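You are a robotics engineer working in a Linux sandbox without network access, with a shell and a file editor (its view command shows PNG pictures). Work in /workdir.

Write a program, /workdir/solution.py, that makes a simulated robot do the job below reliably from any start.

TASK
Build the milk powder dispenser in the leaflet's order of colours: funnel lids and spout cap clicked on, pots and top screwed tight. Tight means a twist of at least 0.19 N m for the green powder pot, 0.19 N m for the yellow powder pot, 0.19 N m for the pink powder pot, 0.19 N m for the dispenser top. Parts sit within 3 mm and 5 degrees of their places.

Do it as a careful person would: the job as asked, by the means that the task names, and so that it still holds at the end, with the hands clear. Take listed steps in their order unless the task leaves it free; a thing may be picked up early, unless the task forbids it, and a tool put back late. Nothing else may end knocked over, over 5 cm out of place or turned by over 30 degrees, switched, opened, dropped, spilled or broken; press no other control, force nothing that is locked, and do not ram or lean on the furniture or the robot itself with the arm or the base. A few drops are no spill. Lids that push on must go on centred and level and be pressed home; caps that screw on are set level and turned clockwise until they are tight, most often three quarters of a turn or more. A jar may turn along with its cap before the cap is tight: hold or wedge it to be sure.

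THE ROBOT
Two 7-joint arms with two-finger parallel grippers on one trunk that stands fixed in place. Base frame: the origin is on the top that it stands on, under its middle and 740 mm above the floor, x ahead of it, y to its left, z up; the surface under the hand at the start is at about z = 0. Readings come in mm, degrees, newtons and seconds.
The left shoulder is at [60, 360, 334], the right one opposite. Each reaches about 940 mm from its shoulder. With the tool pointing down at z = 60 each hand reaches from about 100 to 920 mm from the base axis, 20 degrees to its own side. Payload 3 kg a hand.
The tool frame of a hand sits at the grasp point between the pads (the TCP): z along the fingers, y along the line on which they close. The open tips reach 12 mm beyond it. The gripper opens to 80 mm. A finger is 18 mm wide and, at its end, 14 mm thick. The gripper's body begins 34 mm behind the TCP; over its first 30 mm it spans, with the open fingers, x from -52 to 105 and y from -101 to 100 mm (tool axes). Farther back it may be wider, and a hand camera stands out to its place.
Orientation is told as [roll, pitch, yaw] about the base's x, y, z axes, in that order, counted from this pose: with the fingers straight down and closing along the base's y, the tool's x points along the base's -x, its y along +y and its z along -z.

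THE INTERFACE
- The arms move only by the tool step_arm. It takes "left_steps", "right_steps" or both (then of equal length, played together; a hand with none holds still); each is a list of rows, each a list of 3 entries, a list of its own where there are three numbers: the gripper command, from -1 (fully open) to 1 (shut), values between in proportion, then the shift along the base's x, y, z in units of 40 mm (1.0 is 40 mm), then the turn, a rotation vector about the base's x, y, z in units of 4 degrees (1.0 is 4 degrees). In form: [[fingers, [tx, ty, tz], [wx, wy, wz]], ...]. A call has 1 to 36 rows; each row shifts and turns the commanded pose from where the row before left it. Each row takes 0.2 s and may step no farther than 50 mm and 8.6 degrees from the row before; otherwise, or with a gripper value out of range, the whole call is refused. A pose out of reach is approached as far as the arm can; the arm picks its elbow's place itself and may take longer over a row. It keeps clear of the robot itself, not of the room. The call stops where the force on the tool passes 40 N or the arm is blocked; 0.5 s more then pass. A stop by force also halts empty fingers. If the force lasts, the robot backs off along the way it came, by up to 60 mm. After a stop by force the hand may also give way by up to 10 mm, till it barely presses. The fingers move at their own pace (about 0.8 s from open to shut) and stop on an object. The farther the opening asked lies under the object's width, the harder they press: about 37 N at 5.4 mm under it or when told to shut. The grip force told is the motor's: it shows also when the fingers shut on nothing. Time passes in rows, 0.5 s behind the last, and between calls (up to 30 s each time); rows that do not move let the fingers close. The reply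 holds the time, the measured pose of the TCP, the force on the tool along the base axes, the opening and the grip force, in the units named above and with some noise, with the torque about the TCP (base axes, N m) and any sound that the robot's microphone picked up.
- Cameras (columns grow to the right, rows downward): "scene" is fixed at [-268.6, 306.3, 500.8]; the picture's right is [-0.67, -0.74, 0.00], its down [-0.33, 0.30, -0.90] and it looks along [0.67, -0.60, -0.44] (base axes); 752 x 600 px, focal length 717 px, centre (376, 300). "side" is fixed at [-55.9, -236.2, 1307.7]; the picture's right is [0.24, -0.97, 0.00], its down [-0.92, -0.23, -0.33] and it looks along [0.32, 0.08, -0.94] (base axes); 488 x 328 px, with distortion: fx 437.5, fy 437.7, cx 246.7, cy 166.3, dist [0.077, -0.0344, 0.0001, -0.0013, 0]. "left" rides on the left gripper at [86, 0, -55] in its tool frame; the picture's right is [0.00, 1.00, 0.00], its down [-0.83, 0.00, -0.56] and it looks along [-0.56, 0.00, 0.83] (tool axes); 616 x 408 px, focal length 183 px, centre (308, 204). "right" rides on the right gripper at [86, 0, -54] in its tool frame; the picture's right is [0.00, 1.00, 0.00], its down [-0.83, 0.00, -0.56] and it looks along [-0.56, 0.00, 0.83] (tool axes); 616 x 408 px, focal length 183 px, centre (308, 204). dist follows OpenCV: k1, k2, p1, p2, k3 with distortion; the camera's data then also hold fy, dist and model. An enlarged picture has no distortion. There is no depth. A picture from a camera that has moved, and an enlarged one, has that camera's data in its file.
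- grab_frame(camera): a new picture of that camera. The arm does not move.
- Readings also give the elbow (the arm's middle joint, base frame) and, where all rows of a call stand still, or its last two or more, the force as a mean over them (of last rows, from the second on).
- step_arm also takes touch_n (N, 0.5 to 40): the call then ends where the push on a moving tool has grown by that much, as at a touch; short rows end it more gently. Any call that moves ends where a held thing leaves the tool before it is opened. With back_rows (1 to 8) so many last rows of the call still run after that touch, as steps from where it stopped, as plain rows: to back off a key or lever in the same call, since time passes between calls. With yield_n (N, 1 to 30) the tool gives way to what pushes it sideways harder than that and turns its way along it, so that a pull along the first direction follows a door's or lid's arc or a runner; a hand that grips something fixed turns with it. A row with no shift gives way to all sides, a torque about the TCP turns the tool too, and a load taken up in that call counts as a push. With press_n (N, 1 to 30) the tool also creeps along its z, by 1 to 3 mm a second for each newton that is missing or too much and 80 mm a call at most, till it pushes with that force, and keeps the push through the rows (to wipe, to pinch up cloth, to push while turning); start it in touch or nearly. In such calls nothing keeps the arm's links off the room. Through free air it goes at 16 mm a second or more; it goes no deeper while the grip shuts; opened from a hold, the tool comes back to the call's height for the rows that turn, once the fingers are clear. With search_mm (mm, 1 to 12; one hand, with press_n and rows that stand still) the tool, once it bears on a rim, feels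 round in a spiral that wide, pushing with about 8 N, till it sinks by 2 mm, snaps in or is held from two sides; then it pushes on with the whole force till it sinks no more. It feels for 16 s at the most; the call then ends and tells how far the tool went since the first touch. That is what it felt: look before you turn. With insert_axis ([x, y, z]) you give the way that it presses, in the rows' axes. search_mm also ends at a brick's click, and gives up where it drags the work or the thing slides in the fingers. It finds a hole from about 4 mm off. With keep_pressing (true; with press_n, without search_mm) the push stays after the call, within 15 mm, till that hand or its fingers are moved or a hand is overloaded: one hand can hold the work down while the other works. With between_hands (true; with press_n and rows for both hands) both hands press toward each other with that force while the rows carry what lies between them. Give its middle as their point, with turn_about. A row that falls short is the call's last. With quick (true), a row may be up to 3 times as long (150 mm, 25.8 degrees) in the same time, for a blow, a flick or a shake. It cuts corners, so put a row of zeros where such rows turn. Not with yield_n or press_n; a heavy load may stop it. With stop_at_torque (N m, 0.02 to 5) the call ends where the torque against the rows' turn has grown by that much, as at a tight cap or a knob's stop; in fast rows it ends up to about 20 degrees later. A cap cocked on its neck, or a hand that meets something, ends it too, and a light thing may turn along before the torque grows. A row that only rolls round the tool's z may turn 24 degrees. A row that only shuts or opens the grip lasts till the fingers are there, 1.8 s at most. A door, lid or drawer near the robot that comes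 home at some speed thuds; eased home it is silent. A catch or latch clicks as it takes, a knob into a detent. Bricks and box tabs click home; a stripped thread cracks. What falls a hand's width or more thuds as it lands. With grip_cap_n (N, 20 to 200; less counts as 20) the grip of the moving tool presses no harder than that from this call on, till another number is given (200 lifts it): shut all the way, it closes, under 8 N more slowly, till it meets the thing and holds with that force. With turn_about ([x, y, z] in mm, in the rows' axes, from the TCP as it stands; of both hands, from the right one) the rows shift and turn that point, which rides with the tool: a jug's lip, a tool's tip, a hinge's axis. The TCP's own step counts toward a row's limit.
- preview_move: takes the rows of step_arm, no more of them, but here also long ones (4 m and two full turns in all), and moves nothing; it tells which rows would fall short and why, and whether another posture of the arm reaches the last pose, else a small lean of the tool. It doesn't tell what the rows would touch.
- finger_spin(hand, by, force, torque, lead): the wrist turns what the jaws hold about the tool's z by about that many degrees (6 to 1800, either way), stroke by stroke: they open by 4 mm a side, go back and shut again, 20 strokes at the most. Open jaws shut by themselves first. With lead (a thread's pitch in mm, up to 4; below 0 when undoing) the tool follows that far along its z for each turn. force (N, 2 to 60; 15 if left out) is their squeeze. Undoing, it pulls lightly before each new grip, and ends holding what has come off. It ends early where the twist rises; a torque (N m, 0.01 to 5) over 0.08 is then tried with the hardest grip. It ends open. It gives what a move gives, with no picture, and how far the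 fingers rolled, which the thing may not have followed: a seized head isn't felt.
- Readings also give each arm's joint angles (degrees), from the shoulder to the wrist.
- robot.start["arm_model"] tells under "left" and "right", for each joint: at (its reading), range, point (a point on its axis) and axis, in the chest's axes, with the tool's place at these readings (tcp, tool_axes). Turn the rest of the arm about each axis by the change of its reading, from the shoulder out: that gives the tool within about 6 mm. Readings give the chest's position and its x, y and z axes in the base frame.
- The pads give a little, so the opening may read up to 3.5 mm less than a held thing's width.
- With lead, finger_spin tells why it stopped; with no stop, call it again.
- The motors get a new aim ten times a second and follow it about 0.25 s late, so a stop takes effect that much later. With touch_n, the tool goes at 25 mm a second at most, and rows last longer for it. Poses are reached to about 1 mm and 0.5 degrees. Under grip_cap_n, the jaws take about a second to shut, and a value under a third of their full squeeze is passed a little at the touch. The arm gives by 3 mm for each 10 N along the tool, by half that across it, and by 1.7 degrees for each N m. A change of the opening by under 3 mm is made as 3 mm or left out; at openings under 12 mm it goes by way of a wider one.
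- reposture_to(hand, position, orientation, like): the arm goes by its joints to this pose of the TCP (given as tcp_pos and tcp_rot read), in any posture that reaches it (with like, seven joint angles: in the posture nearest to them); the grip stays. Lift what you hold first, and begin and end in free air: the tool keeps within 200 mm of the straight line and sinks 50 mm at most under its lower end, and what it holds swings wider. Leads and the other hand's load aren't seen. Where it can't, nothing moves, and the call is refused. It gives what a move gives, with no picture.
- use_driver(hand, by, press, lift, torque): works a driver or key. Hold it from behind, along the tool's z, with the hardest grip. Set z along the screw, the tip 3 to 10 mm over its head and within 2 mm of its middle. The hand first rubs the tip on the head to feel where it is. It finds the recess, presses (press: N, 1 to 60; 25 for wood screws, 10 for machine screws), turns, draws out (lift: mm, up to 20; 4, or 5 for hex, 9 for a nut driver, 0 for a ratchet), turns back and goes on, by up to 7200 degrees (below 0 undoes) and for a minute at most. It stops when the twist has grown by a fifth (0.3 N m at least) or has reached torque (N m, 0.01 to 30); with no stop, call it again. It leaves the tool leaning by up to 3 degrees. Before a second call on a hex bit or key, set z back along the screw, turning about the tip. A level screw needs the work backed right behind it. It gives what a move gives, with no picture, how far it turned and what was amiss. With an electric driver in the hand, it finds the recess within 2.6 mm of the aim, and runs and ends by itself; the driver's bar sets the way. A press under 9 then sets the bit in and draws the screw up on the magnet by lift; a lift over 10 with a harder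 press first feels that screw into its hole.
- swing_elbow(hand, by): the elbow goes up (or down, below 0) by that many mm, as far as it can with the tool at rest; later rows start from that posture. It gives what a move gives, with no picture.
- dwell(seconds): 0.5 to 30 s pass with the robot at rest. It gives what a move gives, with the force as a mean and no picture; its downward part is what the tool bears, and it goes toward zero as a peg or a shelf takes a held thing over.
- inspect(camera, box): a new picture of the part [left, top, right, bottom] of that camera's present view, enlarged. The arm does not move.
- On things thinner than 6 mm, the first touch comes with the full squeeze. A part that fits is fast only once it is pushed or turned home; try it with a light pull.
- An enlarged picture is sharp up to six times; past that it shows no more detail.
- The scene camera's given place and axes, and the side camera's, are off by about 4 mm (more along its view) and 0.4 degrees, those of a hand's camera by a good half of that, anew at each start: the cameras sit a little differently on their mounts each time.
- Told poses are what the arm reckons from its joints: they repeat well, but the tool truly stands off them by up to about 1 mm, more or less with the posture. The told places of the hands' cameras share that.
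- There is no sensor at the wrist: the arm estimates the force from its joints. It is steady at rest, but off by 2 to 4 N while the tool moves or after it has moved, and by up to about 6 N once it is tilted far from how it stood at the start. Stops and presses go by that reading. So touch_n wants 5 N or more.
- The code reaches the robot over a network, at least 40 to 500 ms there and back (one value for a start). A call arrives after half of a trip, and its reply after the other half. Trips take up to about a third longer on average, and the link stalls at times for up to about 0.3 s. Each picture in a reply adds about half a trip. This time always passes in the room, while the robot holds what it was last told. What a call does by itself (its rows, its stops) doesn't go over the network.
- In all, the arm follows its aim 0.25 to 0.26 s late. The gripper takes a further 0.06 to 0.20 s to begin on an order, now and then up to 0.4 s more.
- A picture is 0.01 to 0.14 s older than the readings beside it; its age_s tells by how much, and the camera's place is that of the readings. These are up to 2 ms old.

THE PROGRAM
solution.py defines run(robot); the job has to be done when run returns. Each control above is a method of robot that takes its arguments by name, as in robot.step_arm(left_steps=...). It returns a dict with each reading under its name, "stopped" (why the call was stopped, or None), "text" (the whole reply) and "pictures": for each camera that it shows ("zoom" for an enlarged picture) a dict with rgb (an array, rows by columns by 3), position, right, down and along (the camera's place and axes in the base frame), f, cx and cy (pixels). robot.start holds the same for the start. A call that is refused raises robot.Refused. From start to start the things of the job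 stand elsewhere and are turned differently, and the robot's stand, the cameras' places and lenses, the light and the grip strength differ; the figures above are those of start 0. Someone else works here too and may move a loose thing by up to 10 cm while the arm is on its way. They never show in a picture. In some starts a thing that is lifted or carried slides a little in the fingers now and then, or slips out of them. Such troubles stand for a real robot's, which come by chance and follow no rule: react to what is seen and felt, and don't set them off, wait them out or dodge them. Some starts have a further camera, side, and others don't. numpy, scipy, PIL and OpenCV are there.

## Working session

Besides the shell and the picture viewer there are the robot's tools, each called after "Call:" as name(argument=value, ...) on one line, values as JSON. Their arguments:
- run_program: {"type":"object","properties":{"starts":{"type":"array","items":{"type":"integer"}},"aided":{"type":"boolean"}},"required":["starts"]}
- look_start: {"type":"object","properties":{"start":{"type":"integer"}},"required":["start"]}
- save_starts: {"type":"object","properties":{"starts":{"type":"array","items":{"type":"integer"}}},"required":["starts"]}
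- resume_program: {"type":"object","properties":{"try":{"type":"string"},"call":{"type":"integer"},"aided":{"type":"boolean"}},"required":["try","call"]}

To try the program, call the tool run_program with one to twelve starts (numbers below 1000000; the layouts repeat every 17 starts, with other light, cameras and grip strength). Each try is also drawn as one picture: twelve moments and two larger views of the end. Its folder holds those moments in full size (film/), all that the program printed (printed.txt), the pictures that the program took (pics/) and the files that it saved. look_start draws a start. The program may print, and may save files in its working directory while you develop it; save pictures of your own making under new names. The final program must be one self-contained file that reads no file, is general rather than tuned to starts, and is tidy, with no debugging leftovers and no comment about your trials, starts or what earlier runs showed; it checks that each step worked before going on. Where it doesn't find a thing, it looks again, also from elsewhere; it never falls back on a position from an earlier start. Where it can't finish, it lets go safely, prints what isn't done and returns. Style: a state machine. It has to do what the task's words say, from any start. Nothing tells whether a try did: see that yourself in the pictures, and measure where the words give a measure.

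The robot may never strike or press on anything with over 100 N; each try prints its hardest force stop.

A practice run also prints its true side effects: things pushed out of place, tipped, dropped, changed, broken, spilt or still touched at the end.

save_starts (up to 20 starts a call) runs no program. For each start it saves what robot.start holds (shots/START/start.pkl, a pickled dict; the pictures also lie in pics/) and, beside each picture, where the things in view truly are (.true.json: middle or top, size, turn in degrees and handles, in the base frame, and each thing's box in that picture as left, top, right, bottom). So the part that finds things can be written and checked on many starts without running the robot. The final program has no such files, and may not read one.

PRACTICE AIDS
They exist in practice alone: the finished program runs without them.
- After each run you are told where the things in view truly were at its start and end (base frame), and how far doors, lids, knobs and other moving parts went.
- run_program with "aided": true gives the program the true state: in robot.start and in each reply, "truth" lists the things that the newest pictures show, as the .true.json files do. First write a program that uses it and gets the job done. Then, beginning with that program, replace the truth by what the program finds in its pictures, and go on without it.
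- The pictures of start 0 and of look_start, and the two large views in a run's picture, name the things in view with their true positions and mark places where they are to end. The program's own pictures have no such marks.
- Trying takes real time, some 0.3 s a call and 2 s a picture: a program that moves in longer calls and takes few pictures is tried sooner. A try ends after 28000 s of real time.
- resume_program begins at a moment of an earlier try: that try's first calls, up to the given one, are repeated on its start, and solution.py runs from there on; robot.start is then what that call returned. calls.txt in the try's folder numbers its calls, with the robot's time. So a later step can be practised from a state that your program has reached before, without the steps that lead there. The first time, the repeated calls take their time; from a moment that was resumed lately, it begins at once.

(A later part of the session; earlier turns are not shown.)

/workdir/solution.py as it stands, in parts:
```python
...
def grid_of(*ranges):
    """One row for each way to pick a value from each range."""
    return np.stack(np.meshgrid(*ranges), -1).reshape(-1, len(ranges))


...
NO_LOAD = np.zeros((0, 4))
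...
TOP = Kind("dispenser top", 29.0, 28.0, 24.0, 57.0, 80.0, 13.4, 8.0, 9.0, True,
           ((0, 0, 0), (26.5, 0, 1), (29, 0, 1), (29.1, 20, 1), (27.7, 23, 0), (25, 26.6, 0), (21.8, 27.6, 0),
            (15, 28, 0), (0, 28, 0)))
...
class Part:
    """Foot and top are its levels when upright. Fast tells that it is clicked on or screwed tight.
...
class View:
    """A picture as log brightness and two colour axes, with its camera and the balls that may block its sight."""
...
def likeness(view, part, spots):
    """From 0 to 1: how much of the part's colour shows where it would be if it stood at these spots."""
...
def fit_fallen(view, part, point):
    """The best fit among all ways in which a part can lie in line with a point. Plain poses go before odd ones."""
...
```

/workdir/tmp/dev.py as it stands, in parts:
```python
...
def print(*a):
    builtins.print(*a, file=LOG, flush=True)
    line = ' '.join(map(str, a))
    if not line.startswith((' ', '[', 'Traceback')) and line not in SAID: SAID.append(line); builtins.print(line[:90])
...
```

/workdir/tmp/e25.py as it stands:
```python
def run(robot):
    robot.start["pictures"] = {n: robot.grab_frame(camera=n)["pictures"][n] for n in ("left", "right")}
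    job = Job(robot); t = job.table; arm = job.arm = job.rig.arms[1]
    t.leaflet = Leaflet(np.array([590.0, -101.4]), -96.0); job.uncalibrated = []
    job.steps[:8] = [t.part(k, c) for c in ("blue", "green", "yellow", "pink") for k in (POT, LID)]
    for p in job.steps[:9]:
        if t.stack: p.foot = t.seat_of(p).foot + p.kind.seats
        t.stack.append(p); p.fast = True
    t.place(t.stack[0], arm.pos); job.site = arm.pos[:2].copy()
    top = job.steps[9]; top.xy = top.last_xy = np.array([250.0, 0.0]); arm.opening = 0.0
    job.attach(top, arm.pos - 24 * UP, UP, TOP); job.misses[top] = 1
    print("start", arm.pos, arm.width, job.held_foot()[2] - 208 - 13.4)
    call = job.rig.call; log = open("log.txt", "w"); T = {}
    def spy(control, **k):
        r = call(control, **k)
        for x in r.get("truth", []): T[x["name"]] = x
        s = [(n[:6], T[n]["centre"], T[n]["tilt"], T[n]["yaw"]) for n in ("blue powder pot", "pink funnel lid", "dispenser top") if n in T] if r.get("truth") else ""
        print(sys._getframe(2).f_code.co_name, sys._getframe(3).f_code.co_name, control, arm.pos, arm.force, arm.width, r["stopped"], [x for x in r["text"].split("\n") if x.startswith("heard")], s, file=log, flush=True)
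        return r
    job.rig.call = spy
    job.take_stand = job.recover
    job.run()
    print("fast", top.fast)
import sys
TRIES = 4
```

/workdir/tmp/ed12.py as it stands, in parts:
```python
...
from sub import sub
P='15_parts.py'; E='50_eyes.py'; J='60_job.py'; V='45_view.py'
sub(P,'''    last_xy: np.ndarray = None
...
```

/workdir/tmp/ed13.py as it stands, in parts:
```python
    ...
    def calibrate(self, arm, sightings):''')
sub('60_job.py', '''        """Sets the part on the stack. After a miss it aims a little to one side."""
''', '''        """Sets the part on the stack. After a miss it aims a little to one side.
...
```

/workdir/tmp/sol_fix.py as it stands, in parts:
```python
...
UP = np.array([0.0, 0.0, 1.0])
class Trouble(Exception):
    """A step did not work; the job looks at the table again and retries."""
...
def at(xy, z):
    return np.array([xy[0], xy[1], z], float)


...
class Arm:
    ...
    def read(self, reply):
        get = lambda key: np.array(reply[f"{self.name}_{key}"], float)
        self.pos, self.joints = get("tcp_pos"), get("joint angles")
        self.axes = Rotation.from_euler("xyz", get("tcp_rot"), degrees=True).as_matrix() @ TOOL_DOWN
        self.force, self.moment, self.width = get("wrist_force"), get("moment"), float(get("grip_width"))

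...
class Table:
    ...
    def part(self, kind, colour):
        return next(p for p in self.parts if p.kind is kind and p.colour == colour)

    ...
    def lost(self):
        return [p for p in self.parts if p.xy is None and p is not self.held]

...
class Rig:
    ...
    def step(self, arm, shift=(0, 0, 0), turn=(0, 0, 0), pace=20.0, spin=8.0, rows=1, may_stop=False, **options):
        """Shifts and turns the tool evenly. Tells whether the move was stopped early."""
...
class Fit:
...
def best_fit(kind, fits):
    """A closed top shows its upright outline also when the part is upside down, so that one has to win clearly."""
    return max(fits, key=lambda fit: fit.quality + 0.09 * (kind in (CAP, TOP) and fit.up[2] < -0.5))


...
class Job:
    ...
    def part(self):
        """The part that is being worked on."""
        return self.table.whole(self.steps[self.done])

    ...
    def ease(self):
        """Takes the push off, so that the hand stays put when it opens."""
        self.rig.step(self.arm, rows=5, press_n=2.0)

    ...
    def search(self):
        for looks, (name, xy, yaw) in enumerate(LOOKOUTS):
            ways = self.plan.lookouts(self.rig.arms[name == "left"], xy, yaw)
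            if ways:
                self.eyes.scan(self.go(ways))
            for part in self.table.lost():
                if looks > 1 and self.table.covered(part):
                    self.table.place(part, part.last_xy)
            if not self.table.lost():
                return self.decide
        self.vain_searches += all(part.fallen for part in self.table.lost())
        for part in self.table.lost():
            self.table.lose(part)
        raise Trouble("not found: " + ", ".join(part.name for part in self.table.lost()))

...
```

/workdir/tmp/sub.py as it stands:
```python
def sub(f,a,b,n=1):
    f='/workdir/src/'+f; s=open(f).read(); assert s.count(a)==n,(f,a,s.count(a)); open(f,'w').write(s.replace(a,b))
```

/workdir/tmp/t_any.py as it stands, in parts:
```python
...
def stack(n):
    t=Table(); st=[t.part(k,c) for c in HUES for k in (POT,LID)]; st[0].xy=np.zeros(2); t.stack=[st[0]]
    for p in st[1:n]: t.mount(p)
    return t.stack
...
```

View /workdir/tmp/m.png

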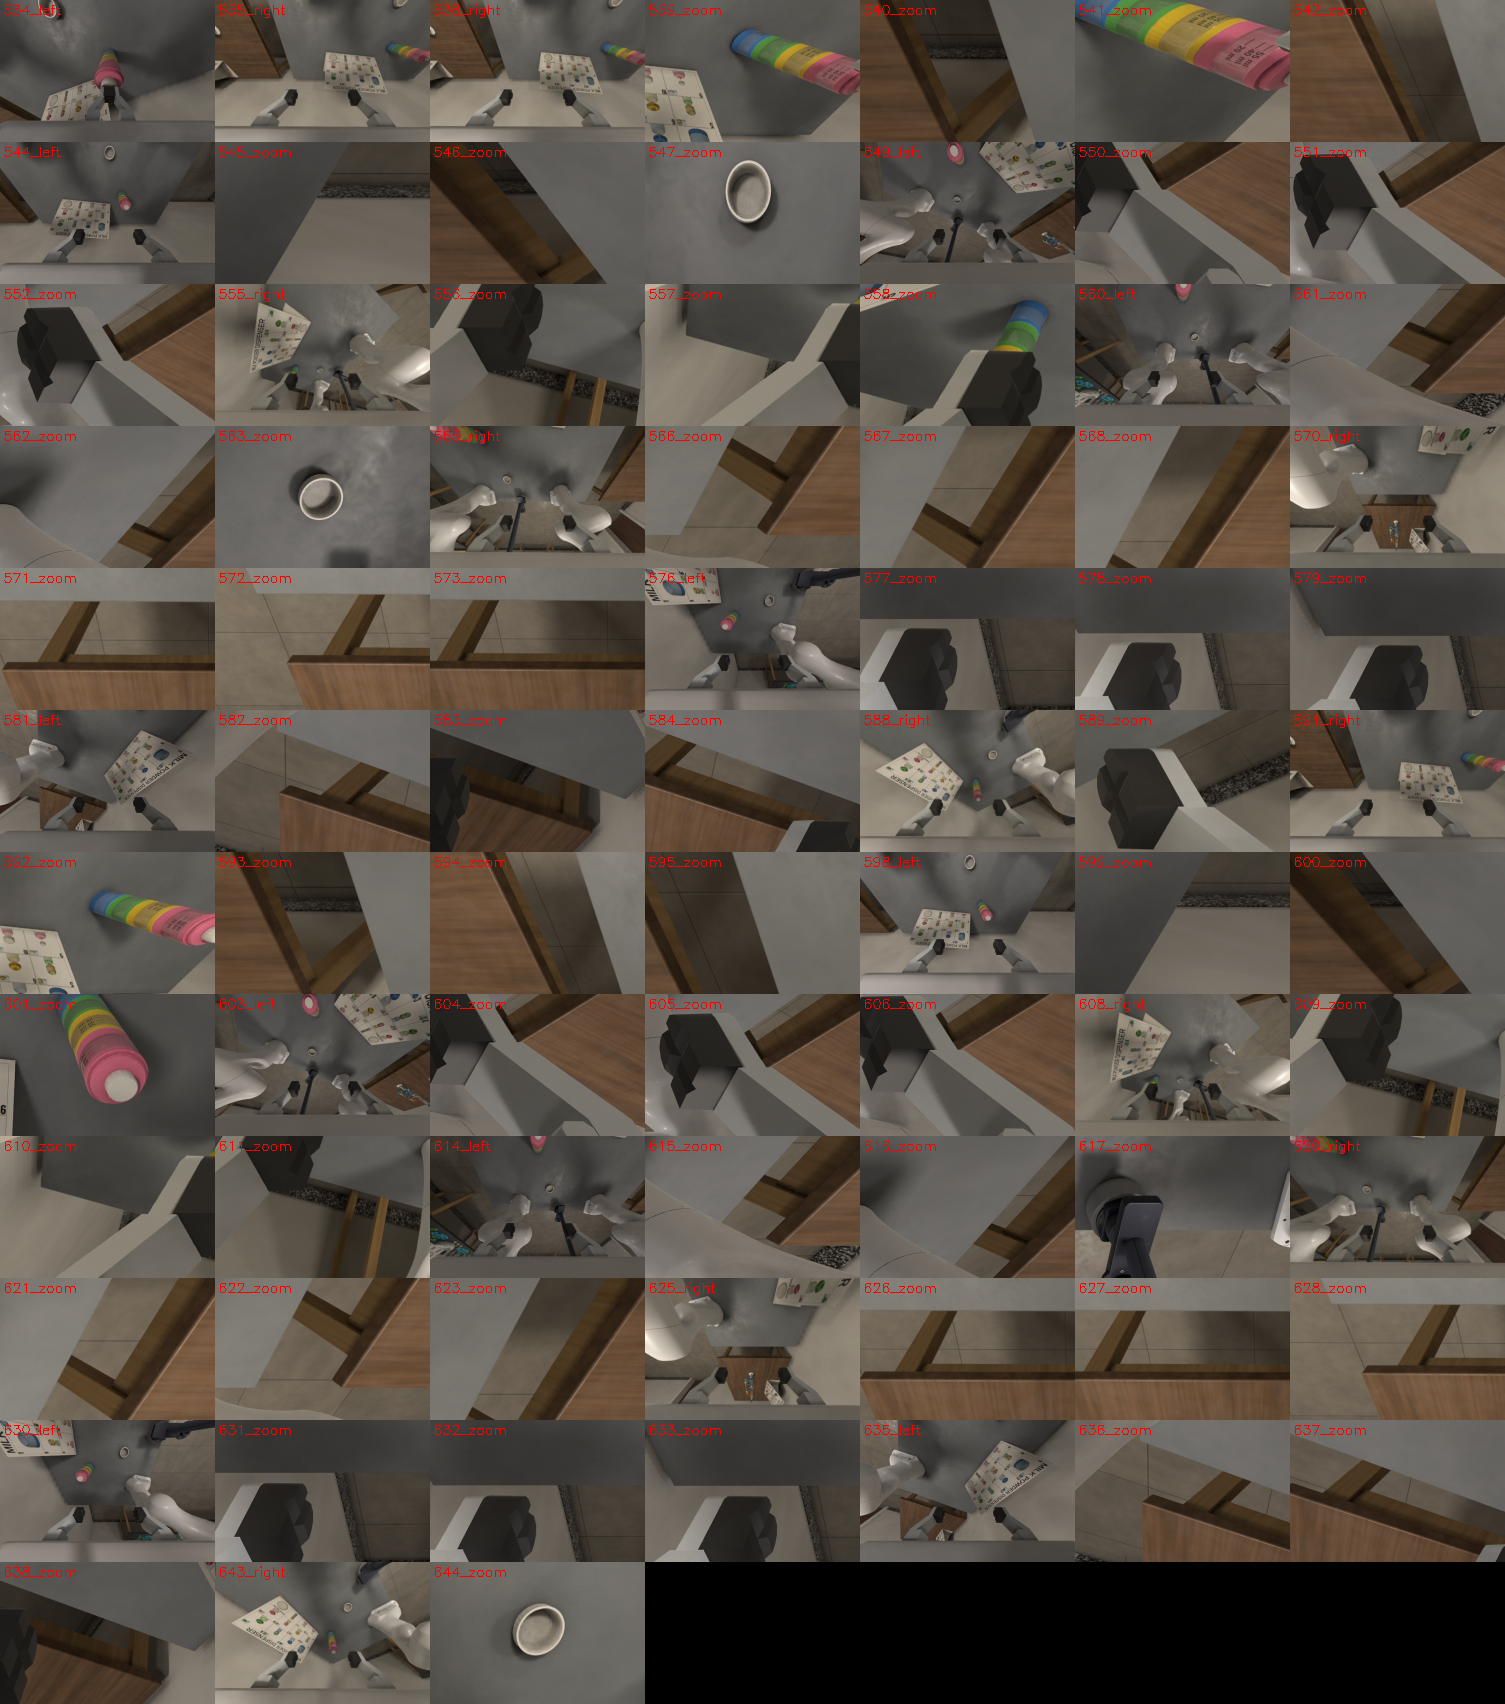

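```bash
cd /workdir && sed -n '1318,1457p' solution.py && cat > tmp/t_inv.py <<'EOF'
import json, sys, time, cv2, numpy as np, importlib.util
spec = importlib.util.spec_from_file_location('S', sys.argv[1]); S = importlib.util.module_from_spec(spec); sys.modules['S'] = S; spec.loader.exec_module(S)
from S import *
def load(name):
    c = json.load(open(f'/workdir/runs/055_start134/pics/{name}.json')); c['rgb'] = cv2.imread(f'/workdir/runs/055_start134/pics/{name}.png')[..., ::-1]
    return View(c, np.array(c['position']), NO_LOAD)
top = Part(TOP, 'white', fallen=True)
for name in ('547_zoom', '563_zoom', '644_zoom'):
    v = load(name)
    for d in ((0, 0), (8, -8)):
        f = fit_fallen(v, top, np.array([186.0 + d[0], 99 + d[1], 14]))
        print(name, f.foot.round(1), f.up.round(2), round(f.quality, 2), round(f.cover))
for name in ('544_left', '549_left', '555_right', '560_left', '565_right', '576_left', '588_right'):
    v = load(name); g = grid_of(np.arange(-12, 13, 6.0), np.arange(-12, 13, 6.0)) + [186, 99]
    print(name, likeness(v, top, g).max().round(2))
EOF
python3 tmp/t_inv.py /workdir/solution.py
```

```text
def colour_match(contrast, colour):
    """From 0 to 1: how well a contrast against a grey ground is that of this colour."""
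    chroma = contrast[..., 1] + 1j * contrast[..., 2]
    if colour == "white":
        return np.clip(contrast[..., 0] / 0.3, 0, 1) * np.clip(2 - np.abs(chroma) / 0.1, 0, 1)
    chroma = chroma * np.exp(-1j * np.radians(HUES[colour]))
    return np.clip((chroma.real - 2 * np.abs(chroma.imag)) / 0.18, 0, 1)


def likeness(view, part, spots):
    """From 0 to 1: how much of the part's colour shows where it would be if it stood at these spots."""
    kind = part.kind
    half = min(kind.height, POT.height) / 2
    middles = np.c_[spots, np.full(len(spots), part.top - half)][:, None]
    ground = np.median(view.sample(view.image, middles + (kind.radius + 8 + 0.8 * half) * RING[::5]), 1)
    body = view.sample(view.image, middles + kind.radius * np.vstack([0.8 * RING[::9], 0.55 * RING[4::18]]))
    return colour_match(body - ground[:, None], part.colour).mean(-1)


def axes_along(up):
    return rot_z(np.degrees(np.arctan2(up[..., 1], up[..., 0]))) @ rot_y(np.degrees(np.arccos(np.clip(up[..., 2], -1, 1))))


class Cover:
    """Tells how much of a part's colours it would cover in a picture, less what it would cover of anything else."""
    DOUBT = 0.35

    def __init__(self, view, part):
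        self.view, self.kind = view, part.kind
        profile = np.array(part.kind.profile)[:, :2]
        run = np.r_[0, np.cumsum(norm(np.diff(profile, axis=0)))]
        cuts = np.linspace(0, run[-1], int(3.5 * run[-1] / part.kind.radius) + 2)
        radius, height = (np.interp(cuts, run, column)[:, None, None] for column in profile.T)
        radii, levels, ring = (radius[1:] + radius[:-1]) / 2, (height[1:] + height[:-1]) / 2, RING[::6]
        self.points = radii * ring + (levels - part.kind.height / 2) * UP
        self.areas = radii * (np.diff(height, axis=0) * ring - np.diff(radius, axis=0) * UP) * 2 * np.pi / len(ring)
        members = part.all_members
        feet = [member.foot - members[0].foot for member in members]
        self.colours = np.array([[m.colour for m, foot in zip(members, feet) if foot <= level][-1] for level in levels.flat])
        contrast, self.clear = view.image - np.median(view.image, (0, 1)), view.open_pixels()
        maps = {colour: self.clear * (colour_match(contrast, colour) - self.DOUBT) for colour in set(self.colours)}
        self.maps = {colour: cv2.GaussianBlur(image.astype(np.float32), (0, 0), 4) for colour, image in maps.items()}

    def marks(self, middles, ups):
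        """The mark of each pose and the area that it shows, both in square millimetres at the table's distance."""
        turns = np.swapaxes(axes_along(ups), 1, 2)[:, None]
        points = middles[:, None, None] + self.points @ turns
        sight = self.view.eye - points
        shown = np.maximum((self.areas @ turns * sight).sum(-1), 0) * norm(sight) ** -3 * self.view.frames(points)
        shown *= (self.view.eye[2] / unit(self.view.eye - middles)[:, 2, None, None]) ** 2
        matches = np.zeros(shown.shape)
        for colour, image in self.maps.items():
            matches[:, self.colours == colour] = self.view.sample(image, points[:, self.colours == colour])
        return (shown * matches).sum((1, 2)), (shown * self.view.sample(self.clear, points)).sum((1, 2))

    def poses(self, point):
        """Middles and axes of the best poses on the line of sight to a point, each in another turn."""
        def distinct(marks, ups, count):
            picked = []
            for i in np.argsort(-marks):
                if len(picked) < count and np.all(ups[picked] @ ups[i] < 0.92):
                    picked.append(i)
            return picked

        random, eye, kind = np.random.default_rng(0), self.view.eye, self.kind
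        ups = unit(random.normal(size=(2500, 3)))
        along = random.uniform(-1, 1, (len(ups), 1)) * max(kind.height / 2 - 15, 0) * ups
        levels = kind.depth(ups) + np.maximum(random.uniform(-55, 55, len(ups)), 0) + along[:, 2]
        middles = eye + np.outer((levels - eye[2]) / (point[2] - eye[2]), point - eye) - along
        middles[:, :2] += random.normal(0, 7, (len(ups), 2))
        marks = self.marks(middles, ups)[0]
        picked = distinct(marks, ups, 16)
        for size in (6.0, 6.0, 4.0, 4.0, 2.5, 1.5):
            shape = (len(picked), 40, 3)
            spread = size * (np.arange(shape[1]) > 0)[:, None]
            ups = unit(ups[picked][:, None] + spread / max(kind.height / 2, 45) * random.normal(size=shape)).reshape(-1, 3)
            middles = (middles[picked][:, None] + spread * 0.7 * random.normal(size=shape)).reshape(-1, 3)
            middles += (eye - middles) * (np.maximum(kind.depth(ups) - middles[:, 2], 0) / (eye[2] - middles[:, 2]))[:, None]
            marks = self.marks(middles, ups)[0]
            picked = marks.reshape(shape[:2]).argmax(1) + shape[1] * np.arange(shape[0])
        marks, middles, ups = marks[picked], middles[picked], ups[picked]
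        return [(middles[i], ups[i]) for i in distinct(marks, ups, 8) if marks[i] > max(0.8 * marks.max(), 0)]


def fit_lying(view, kind, middle, up, reach, pitch=1.3):
    """A fit near this pose; its foot lies under the middle, at the level that the part rests on."""
    fit = fit_outline(view, [(kind.profile, 0.0)], middle - up * kind.height / 2, axes_along(up), reach, pitch=pitch)
    middle = fit.foot + fit.up * kind.height / 2
    sight, rise = view.eye - middle, middle[2] - kind.depth(fit.up)
    return replace(fit, foot=at(middle, rise) if rise > 2 + 0.025 * sight[2] else at(middle - sight * rise / sight[2], 0))


def fit_near(view, kind, middle, up, reach):
    """A fit that is free in all ways."""
    tilt = min(10.0, 500 / kind.height)
    return fit_lying(view, kind, middle, up, (reach, reach, reach, tilt, tilt), 0.3 * (reach + 1))


def in_line(view, point, level):
    """Where the line of sight to a point passes a level."""
    return view.eye + (point - view.eye) * (view.eye[2] - level) / (view.eye[2] - point[2])


def plain_fits(view, kind, point, reach):
    """Fits for the ways in which a part can lie on the bare table, in line with a point of its upper end."""
    xy = in_line(view, point, kind.height - min(kind.height, POT.height) / 2)
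    fits = [fit_lying(view, kind, at(xy, kind.height / 2), up, (reach, reach, 0, 0)) for up in (UP, -UP)]
    if kind is LID:
        leaning = fit_lying(view, kind, at(fits[1].foot, kind.height / 2), -UP, (6, 6, 0, 30, 30), 2.0)
        fits += [replace(leaning, foot=at(leaning.foot, 0))] * int(leaning.up[2] > -0.98)
    elif kind.height <= POT.height:
        middle = in_line(view, point, kind.radius)
        fits += [fit_lying(view, kind, middle, up, (0, reach, reach, 0, 15), 2.0) for up in RING[::6]]
    return fits


def best_fit(kind, fits):
    """A closed top shows its upright outline also when the part is upside down, so that one has to win clearly."""
    return max(fits, key=lambda fit: fit.quality + 0.09 * (kind in (CAP, TOP) and fit.up[2] < -0.5))


def fit_fallen(view, part, point):
    """The best fit among all ways in which a part can lie in line with a point. Plain poses go before odd ones."""
    kind, cover = part.kind, Cover(view, part)
    fits, poses = plain_fits(view, kind, point, 22.0), cover.poses(point)
    if len(part.members) > 1:
        fits += [fit_lying(view, kind, in_line(view, middle, kind.radius), unit(up * [1, 1, 0]), (0, 12, 16, 0, 12), 2.0)
                 for middle, up in poses[:3] if abs(up[2]) < 0.8]
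    else:
        poses = [(middle, sign * up) for middle, up in poses[:4] for sign in (1, -1)]
    odd = [fit_near(view, kind, middle, up, 4.0) for middle, up in poses]
    fits += [replace(fit, quality=fit.quality - 0.03) for fit in odd]
    for fit in fits:
        fit.cover, area = np.ravel(cover.marks((fit.foot + kind.depth(fit.up) * UP)[None], fit.up[None]))
        fit.share = fit.cover / max(area, 1.0) + Cover.DOUBT
    return best_fit(kind, [fit for fit in fits if fit.share > 0.6] or [Fit(at(point, 0), UP, 0.0)])


547_zoom [189.6 106.8   0. ] [0.85 0.52 0.  ] 0.31 578
547_zoom [189.5 107.1   0. ] [0.85 0.53 0.  ] 0.31 559
563_zoom [206.3  98.7   0. ] [-0.8  -0.43  0.41] 0.28 498
563_zoom [201.7 106.    0. ] [ 0.74  0.52 -0.42] 0.29 625
644_zoom [183.  103.6   0. ] [-0. -0. -1.] 0.77 826
644_zoom [183.  103.6   0. ] [-0. -0. -1.] 0.77 826
544_left 0.53
549_left 0.5
555_right 0.6
560_left 0.59
565_right 0.61
576_left 0.53
588_right 0.76
```

```bash
cd /workdir && python3 - <<'EOF'
import sys; sys.path.insert(0, '/workdir/tmp')
from sub import sub
sub('45_view.py', '''    return best_fit(kind, [fit for fit in fits if fit.share > 0.6] or [Fit(at(point, 0), UP, 0.0)])''',
'''    shaded = [fit for fit in fits if part.colour == "white" and fit.up[2] < -0.98 and fit.quality > 0.6 and fit.share > 0.3]
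    return best_fit(kind, [fit for fit in fits if fit.share > 0.6] + shaded or [Fit(at(point, 0), UP, 0.0)])''')
sub('45_view.py', '''Plain poses go before odd ones."""
    kind, cover''', '''Plain poses go before odd ones.

    A white part that lies open side up is grey inside, so there a sharp outline makes up for the colour."""
    kind, cover''')
sub('60_job.py', "all(part.fallen for part in self.table.lost())", "all(part.fallen and not part.glimpses for part in self.table.lost())")
EOF
sh tmp/build.sh && cp solution.py tmp/sol_fix.py && awk 'length>125' solution.py && cat >> tmp/t_inv.py <<'EOF'
print('share', [round(fit_fallen(load(n), top, np.array([186.0, 99, 14])).share, 2) for n in ('547_zoom', '563_zoom')])
for name in ('540_zoom', '545_zoom', '550_zoom', '556_zoom', '561_zoom', '566_zoom', '571_zoom', '577_zoom', '583_zoom', '601_zoom', '617_zoom'):
    v = load(name); ray = v.axes @ np.r_[(np.array([308, 204]) - v.centre) / v.focal, 1]; p = v.eye + ray * (14 - v.eye[2]) / ray[2]
    print(name, round(fit_fallen(v, top, p).quality, 2), end='; ')
EOF
python3 tmp/t_inv.py /workdir/solution.py | grep -v "_left\|_right"; python3 - <<'EOF'
s = open('/workdir/tmp/e25.py').read()
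s = s.replace("; job.misses[top] = 1", "")
s = s.replace("    job.take_stand = job.recover\n", '''    job.take_stand = job.recover
    screw, once = job.screw, []
    def set_on_missed():
        if once: return screw()
        once.append(1)
        job.rig.step(job.arm, turn=-70 * UP, press_n=12.0, may_stop=True); job.ease()
        t.stack.remove(top); top.foot = 0.0; job.misses[top] += 1
        raise Trouble("forced miss with the thread caught")
    job.screw = set_on_missed
    hang = job.eyes.sees_hanging
    def told(*a):
        r = hang(*a); print("sees_hanging", r); return r
    job.eyes.sees_hanging = told
''').replace("TRIES = 4", "TRIES = 6")
open('/workdir/tmp/e25.py', 'w').write(s)
EOF
cat tmp/sol_fix.py tmp/e25.py > solution.py && python3 -m py_compile solution.py && rm -rf __pycache__
```

```text
547_zoom [189.6 106.8   0. ] [0.85 0.52 0.  ] 0.31 578
547_zoom [189.5 107.1   0. ] [0.85 0.53 0.  ] 0.31 559
563_zoom [206.3  98.7   0. ] [-0.8  -0.43  0.41] 0.28 498
563_zoom [201.7 106.    0. ] [ 0.74  0.52 -0.42] 0.29 625
644_zoom [183.  103.6   0. ] [-0. -0. -1.] 0.77 826
644_zoom [183.  103.6   0. ] [-0. -0. -1.] 0.77 826
share [np.float64(0.65), np.float64(0.62)]
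540_zoom 0.0; 545_zoom 0.19; 550_zoom 0.11; 556_zoom 0.0; 561_zoom 0.0; 566_zoom 0.0; 571_zoom 0.0; 577_zoom 0.17; 583_zoom 0.06; 601_zoom 0.35; 617_zoom 0.09; 
Traceback (most recent call last):
  File "<stdin>", line 3, in <module>
  File "/workdir/tmp/sub.py", line 2, in sub
    f='/workdir/src/'+f; s=open(f).read(); assert s.count(a)==n,(f,a,s.count(a)); open(f,'w').write(s.replace(a,b))
                                                  ^^^^^^^^^^^^^
AssertionError: ('/workdir/src/45_view.py', '    return best_fit(kind, [fit for fit in fits if fit.share > 0.6] or [Fit(at(point, 0), UP, 0.0)])', 0)
```

```bash
cd /workdir && F=$(basename $(grep -l "def fit_fallen" src/*.py)) && python3 - $F <<'EOF'
import sys; sys.path.insert(0, '/workdir/tmp')
from sub import sub
F = sys.argv[1]
sub(F, '''    return best_fit(kind, [fit for fit in fits if fit.share > 0.6] or [Fit(at(point, 0), UP, 0.0)])''',
'''    shaded = [fit for fit in fits if part.colour == "white" and fit.up[2] < -0.98 and fit.quality > 0.6 and fit.share > 0.3]
    return best_fit(kind, [fit for fit in fits if fit.share > 0.6] + shaded or [Fit(at(point, 0), UP, 0.0)])''')
sub(F, '''Plain poses go before odd ones."""
    kind, cover''', '''Plain poses go before odd ones.

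    A white part that lies open side up is grey inside, so there a sharp outline makes up for the colour."""
    kind, cover''')
sub('60_job.py', "all(part.fallen for part in self.table.lost())", "all(part.fallen and not part.glimpses for part in self.table.lost())")
EOF
sh tmp/build.sh && cp solution.py tmp/sol_fix.py && awk 'length>125' solution.py; python3 tmp/t_inv.py /workdir/solution.py | grep -v "_left\|_right"; cat tmp/sol_fix.py tmp/e25.py > solution.py && python3 -m py_compile solution.py && rm -rf __pycache__
```

```text
547_zoom [181.6 102.7   0. ] [-0. -0. -1.] 0.83 542
547_zoom [181.6 102.7   0. ] [-0. -0. -1.] 0.83 543
563_zoom [191.4  99.    0. ] [-0. -0. -1.] 0.82 347
563_zoom [191.4  99.    0. ] [-0. -0. -1.] 0.82 347
644_zoom [183.  103.6   0. ] [-0. -0. -1.] 0.77 826
644_zoom [183.  103.6   0. ] [-0. -0. -1.] 0.77 826
share [np.float64(0.53), np.float64(0.47)]
540_zoom 0.0; 545_zoom 0.19; 550_zoom 0.11; 556_zoom 0.0; 561_zoom 0.0; 566_zoom 0.0; 571_zoom 0.0; 577_zoom 0.17; 583_zoom 0.06; 601_zoom 0.35; 617_zoom 0.09; 
```

Call:
resume_program(try="053_start134", call=485, aided=true)

```text
start 134: the program ran to its end; ended at 1052 s after 142 calls; force stops 0; side effects: none; picture: runs/056_start134/film.png
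truly, at the start (base frame, mm): blue powder pot middle [217.0, -60.0, 26.0], turned -115.0 degrees; blue funnel lid middle [510.0, 345.0, 12.0], turned -80.0 degrees; green powder pot middle [257.0, -317.0, 26.0], turned -165.0 degrees; green funnel lid middle [350.0, -178.0, 12.0], turned -73.0 degrees; yellow powder pot middle [295.0, 340.0, 26.0], turned 45.0 degrees; yellow funnel lid middle [405.0, -87.0, 12.0], turned 120.0 degrees; pink powder pot middle [382.0, -330.0, 26.0], turned 97.0 degrees; pink funnel lid middle [144.0, -178.0, 12.0], turned 45.0 degrees; spout cap middle [346.0, 99.0, 6.0], turned -85.0 degrees; dispenser top middle [184.0, 83.0, 14.0], turned 5.0 degrees; dispenser leaflet middle [601.0, -105.0, 133.0], turned -96.0 degrees
truly, at the end (base frame, mm): blue powder pot middle [437.0, 208.0, 26.0], turned 0.0 degrees; blue funnel lid middle [437.0, 208.0, 58.0], turned -72.0 degrees; green powder pot middle [437.0, 208.0, 80.0], turned -100.0 degrees; green funnel lid middle [437.0, 208.0, 112.0], turned 62.0 degrees; yellow powder pot middle [437.0, 208.0, 134.0], turned -1.0 degrees; yellow funnel lid middle [437.0, 208.0, 166.0], turned 80.0 degrees; pink powder pot middle [437.0, 208.0, 188.0], turned 14.0 degrees; pink funnel lid middle [437.0, 208.0, 220.0], turned 105.0 degrees; dispenser top middle [437.0, 208.0, 231.0], turned -22.0 degrees; dispenser leaflet middle [601.0, -105.0, 133.0], turned -96.0 degrees
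start [443.7 200.5 252.1] 0.0 6.699999999999994
set_on_missed: forced miss with the thread caught
The dispenser is built.
fast True
```

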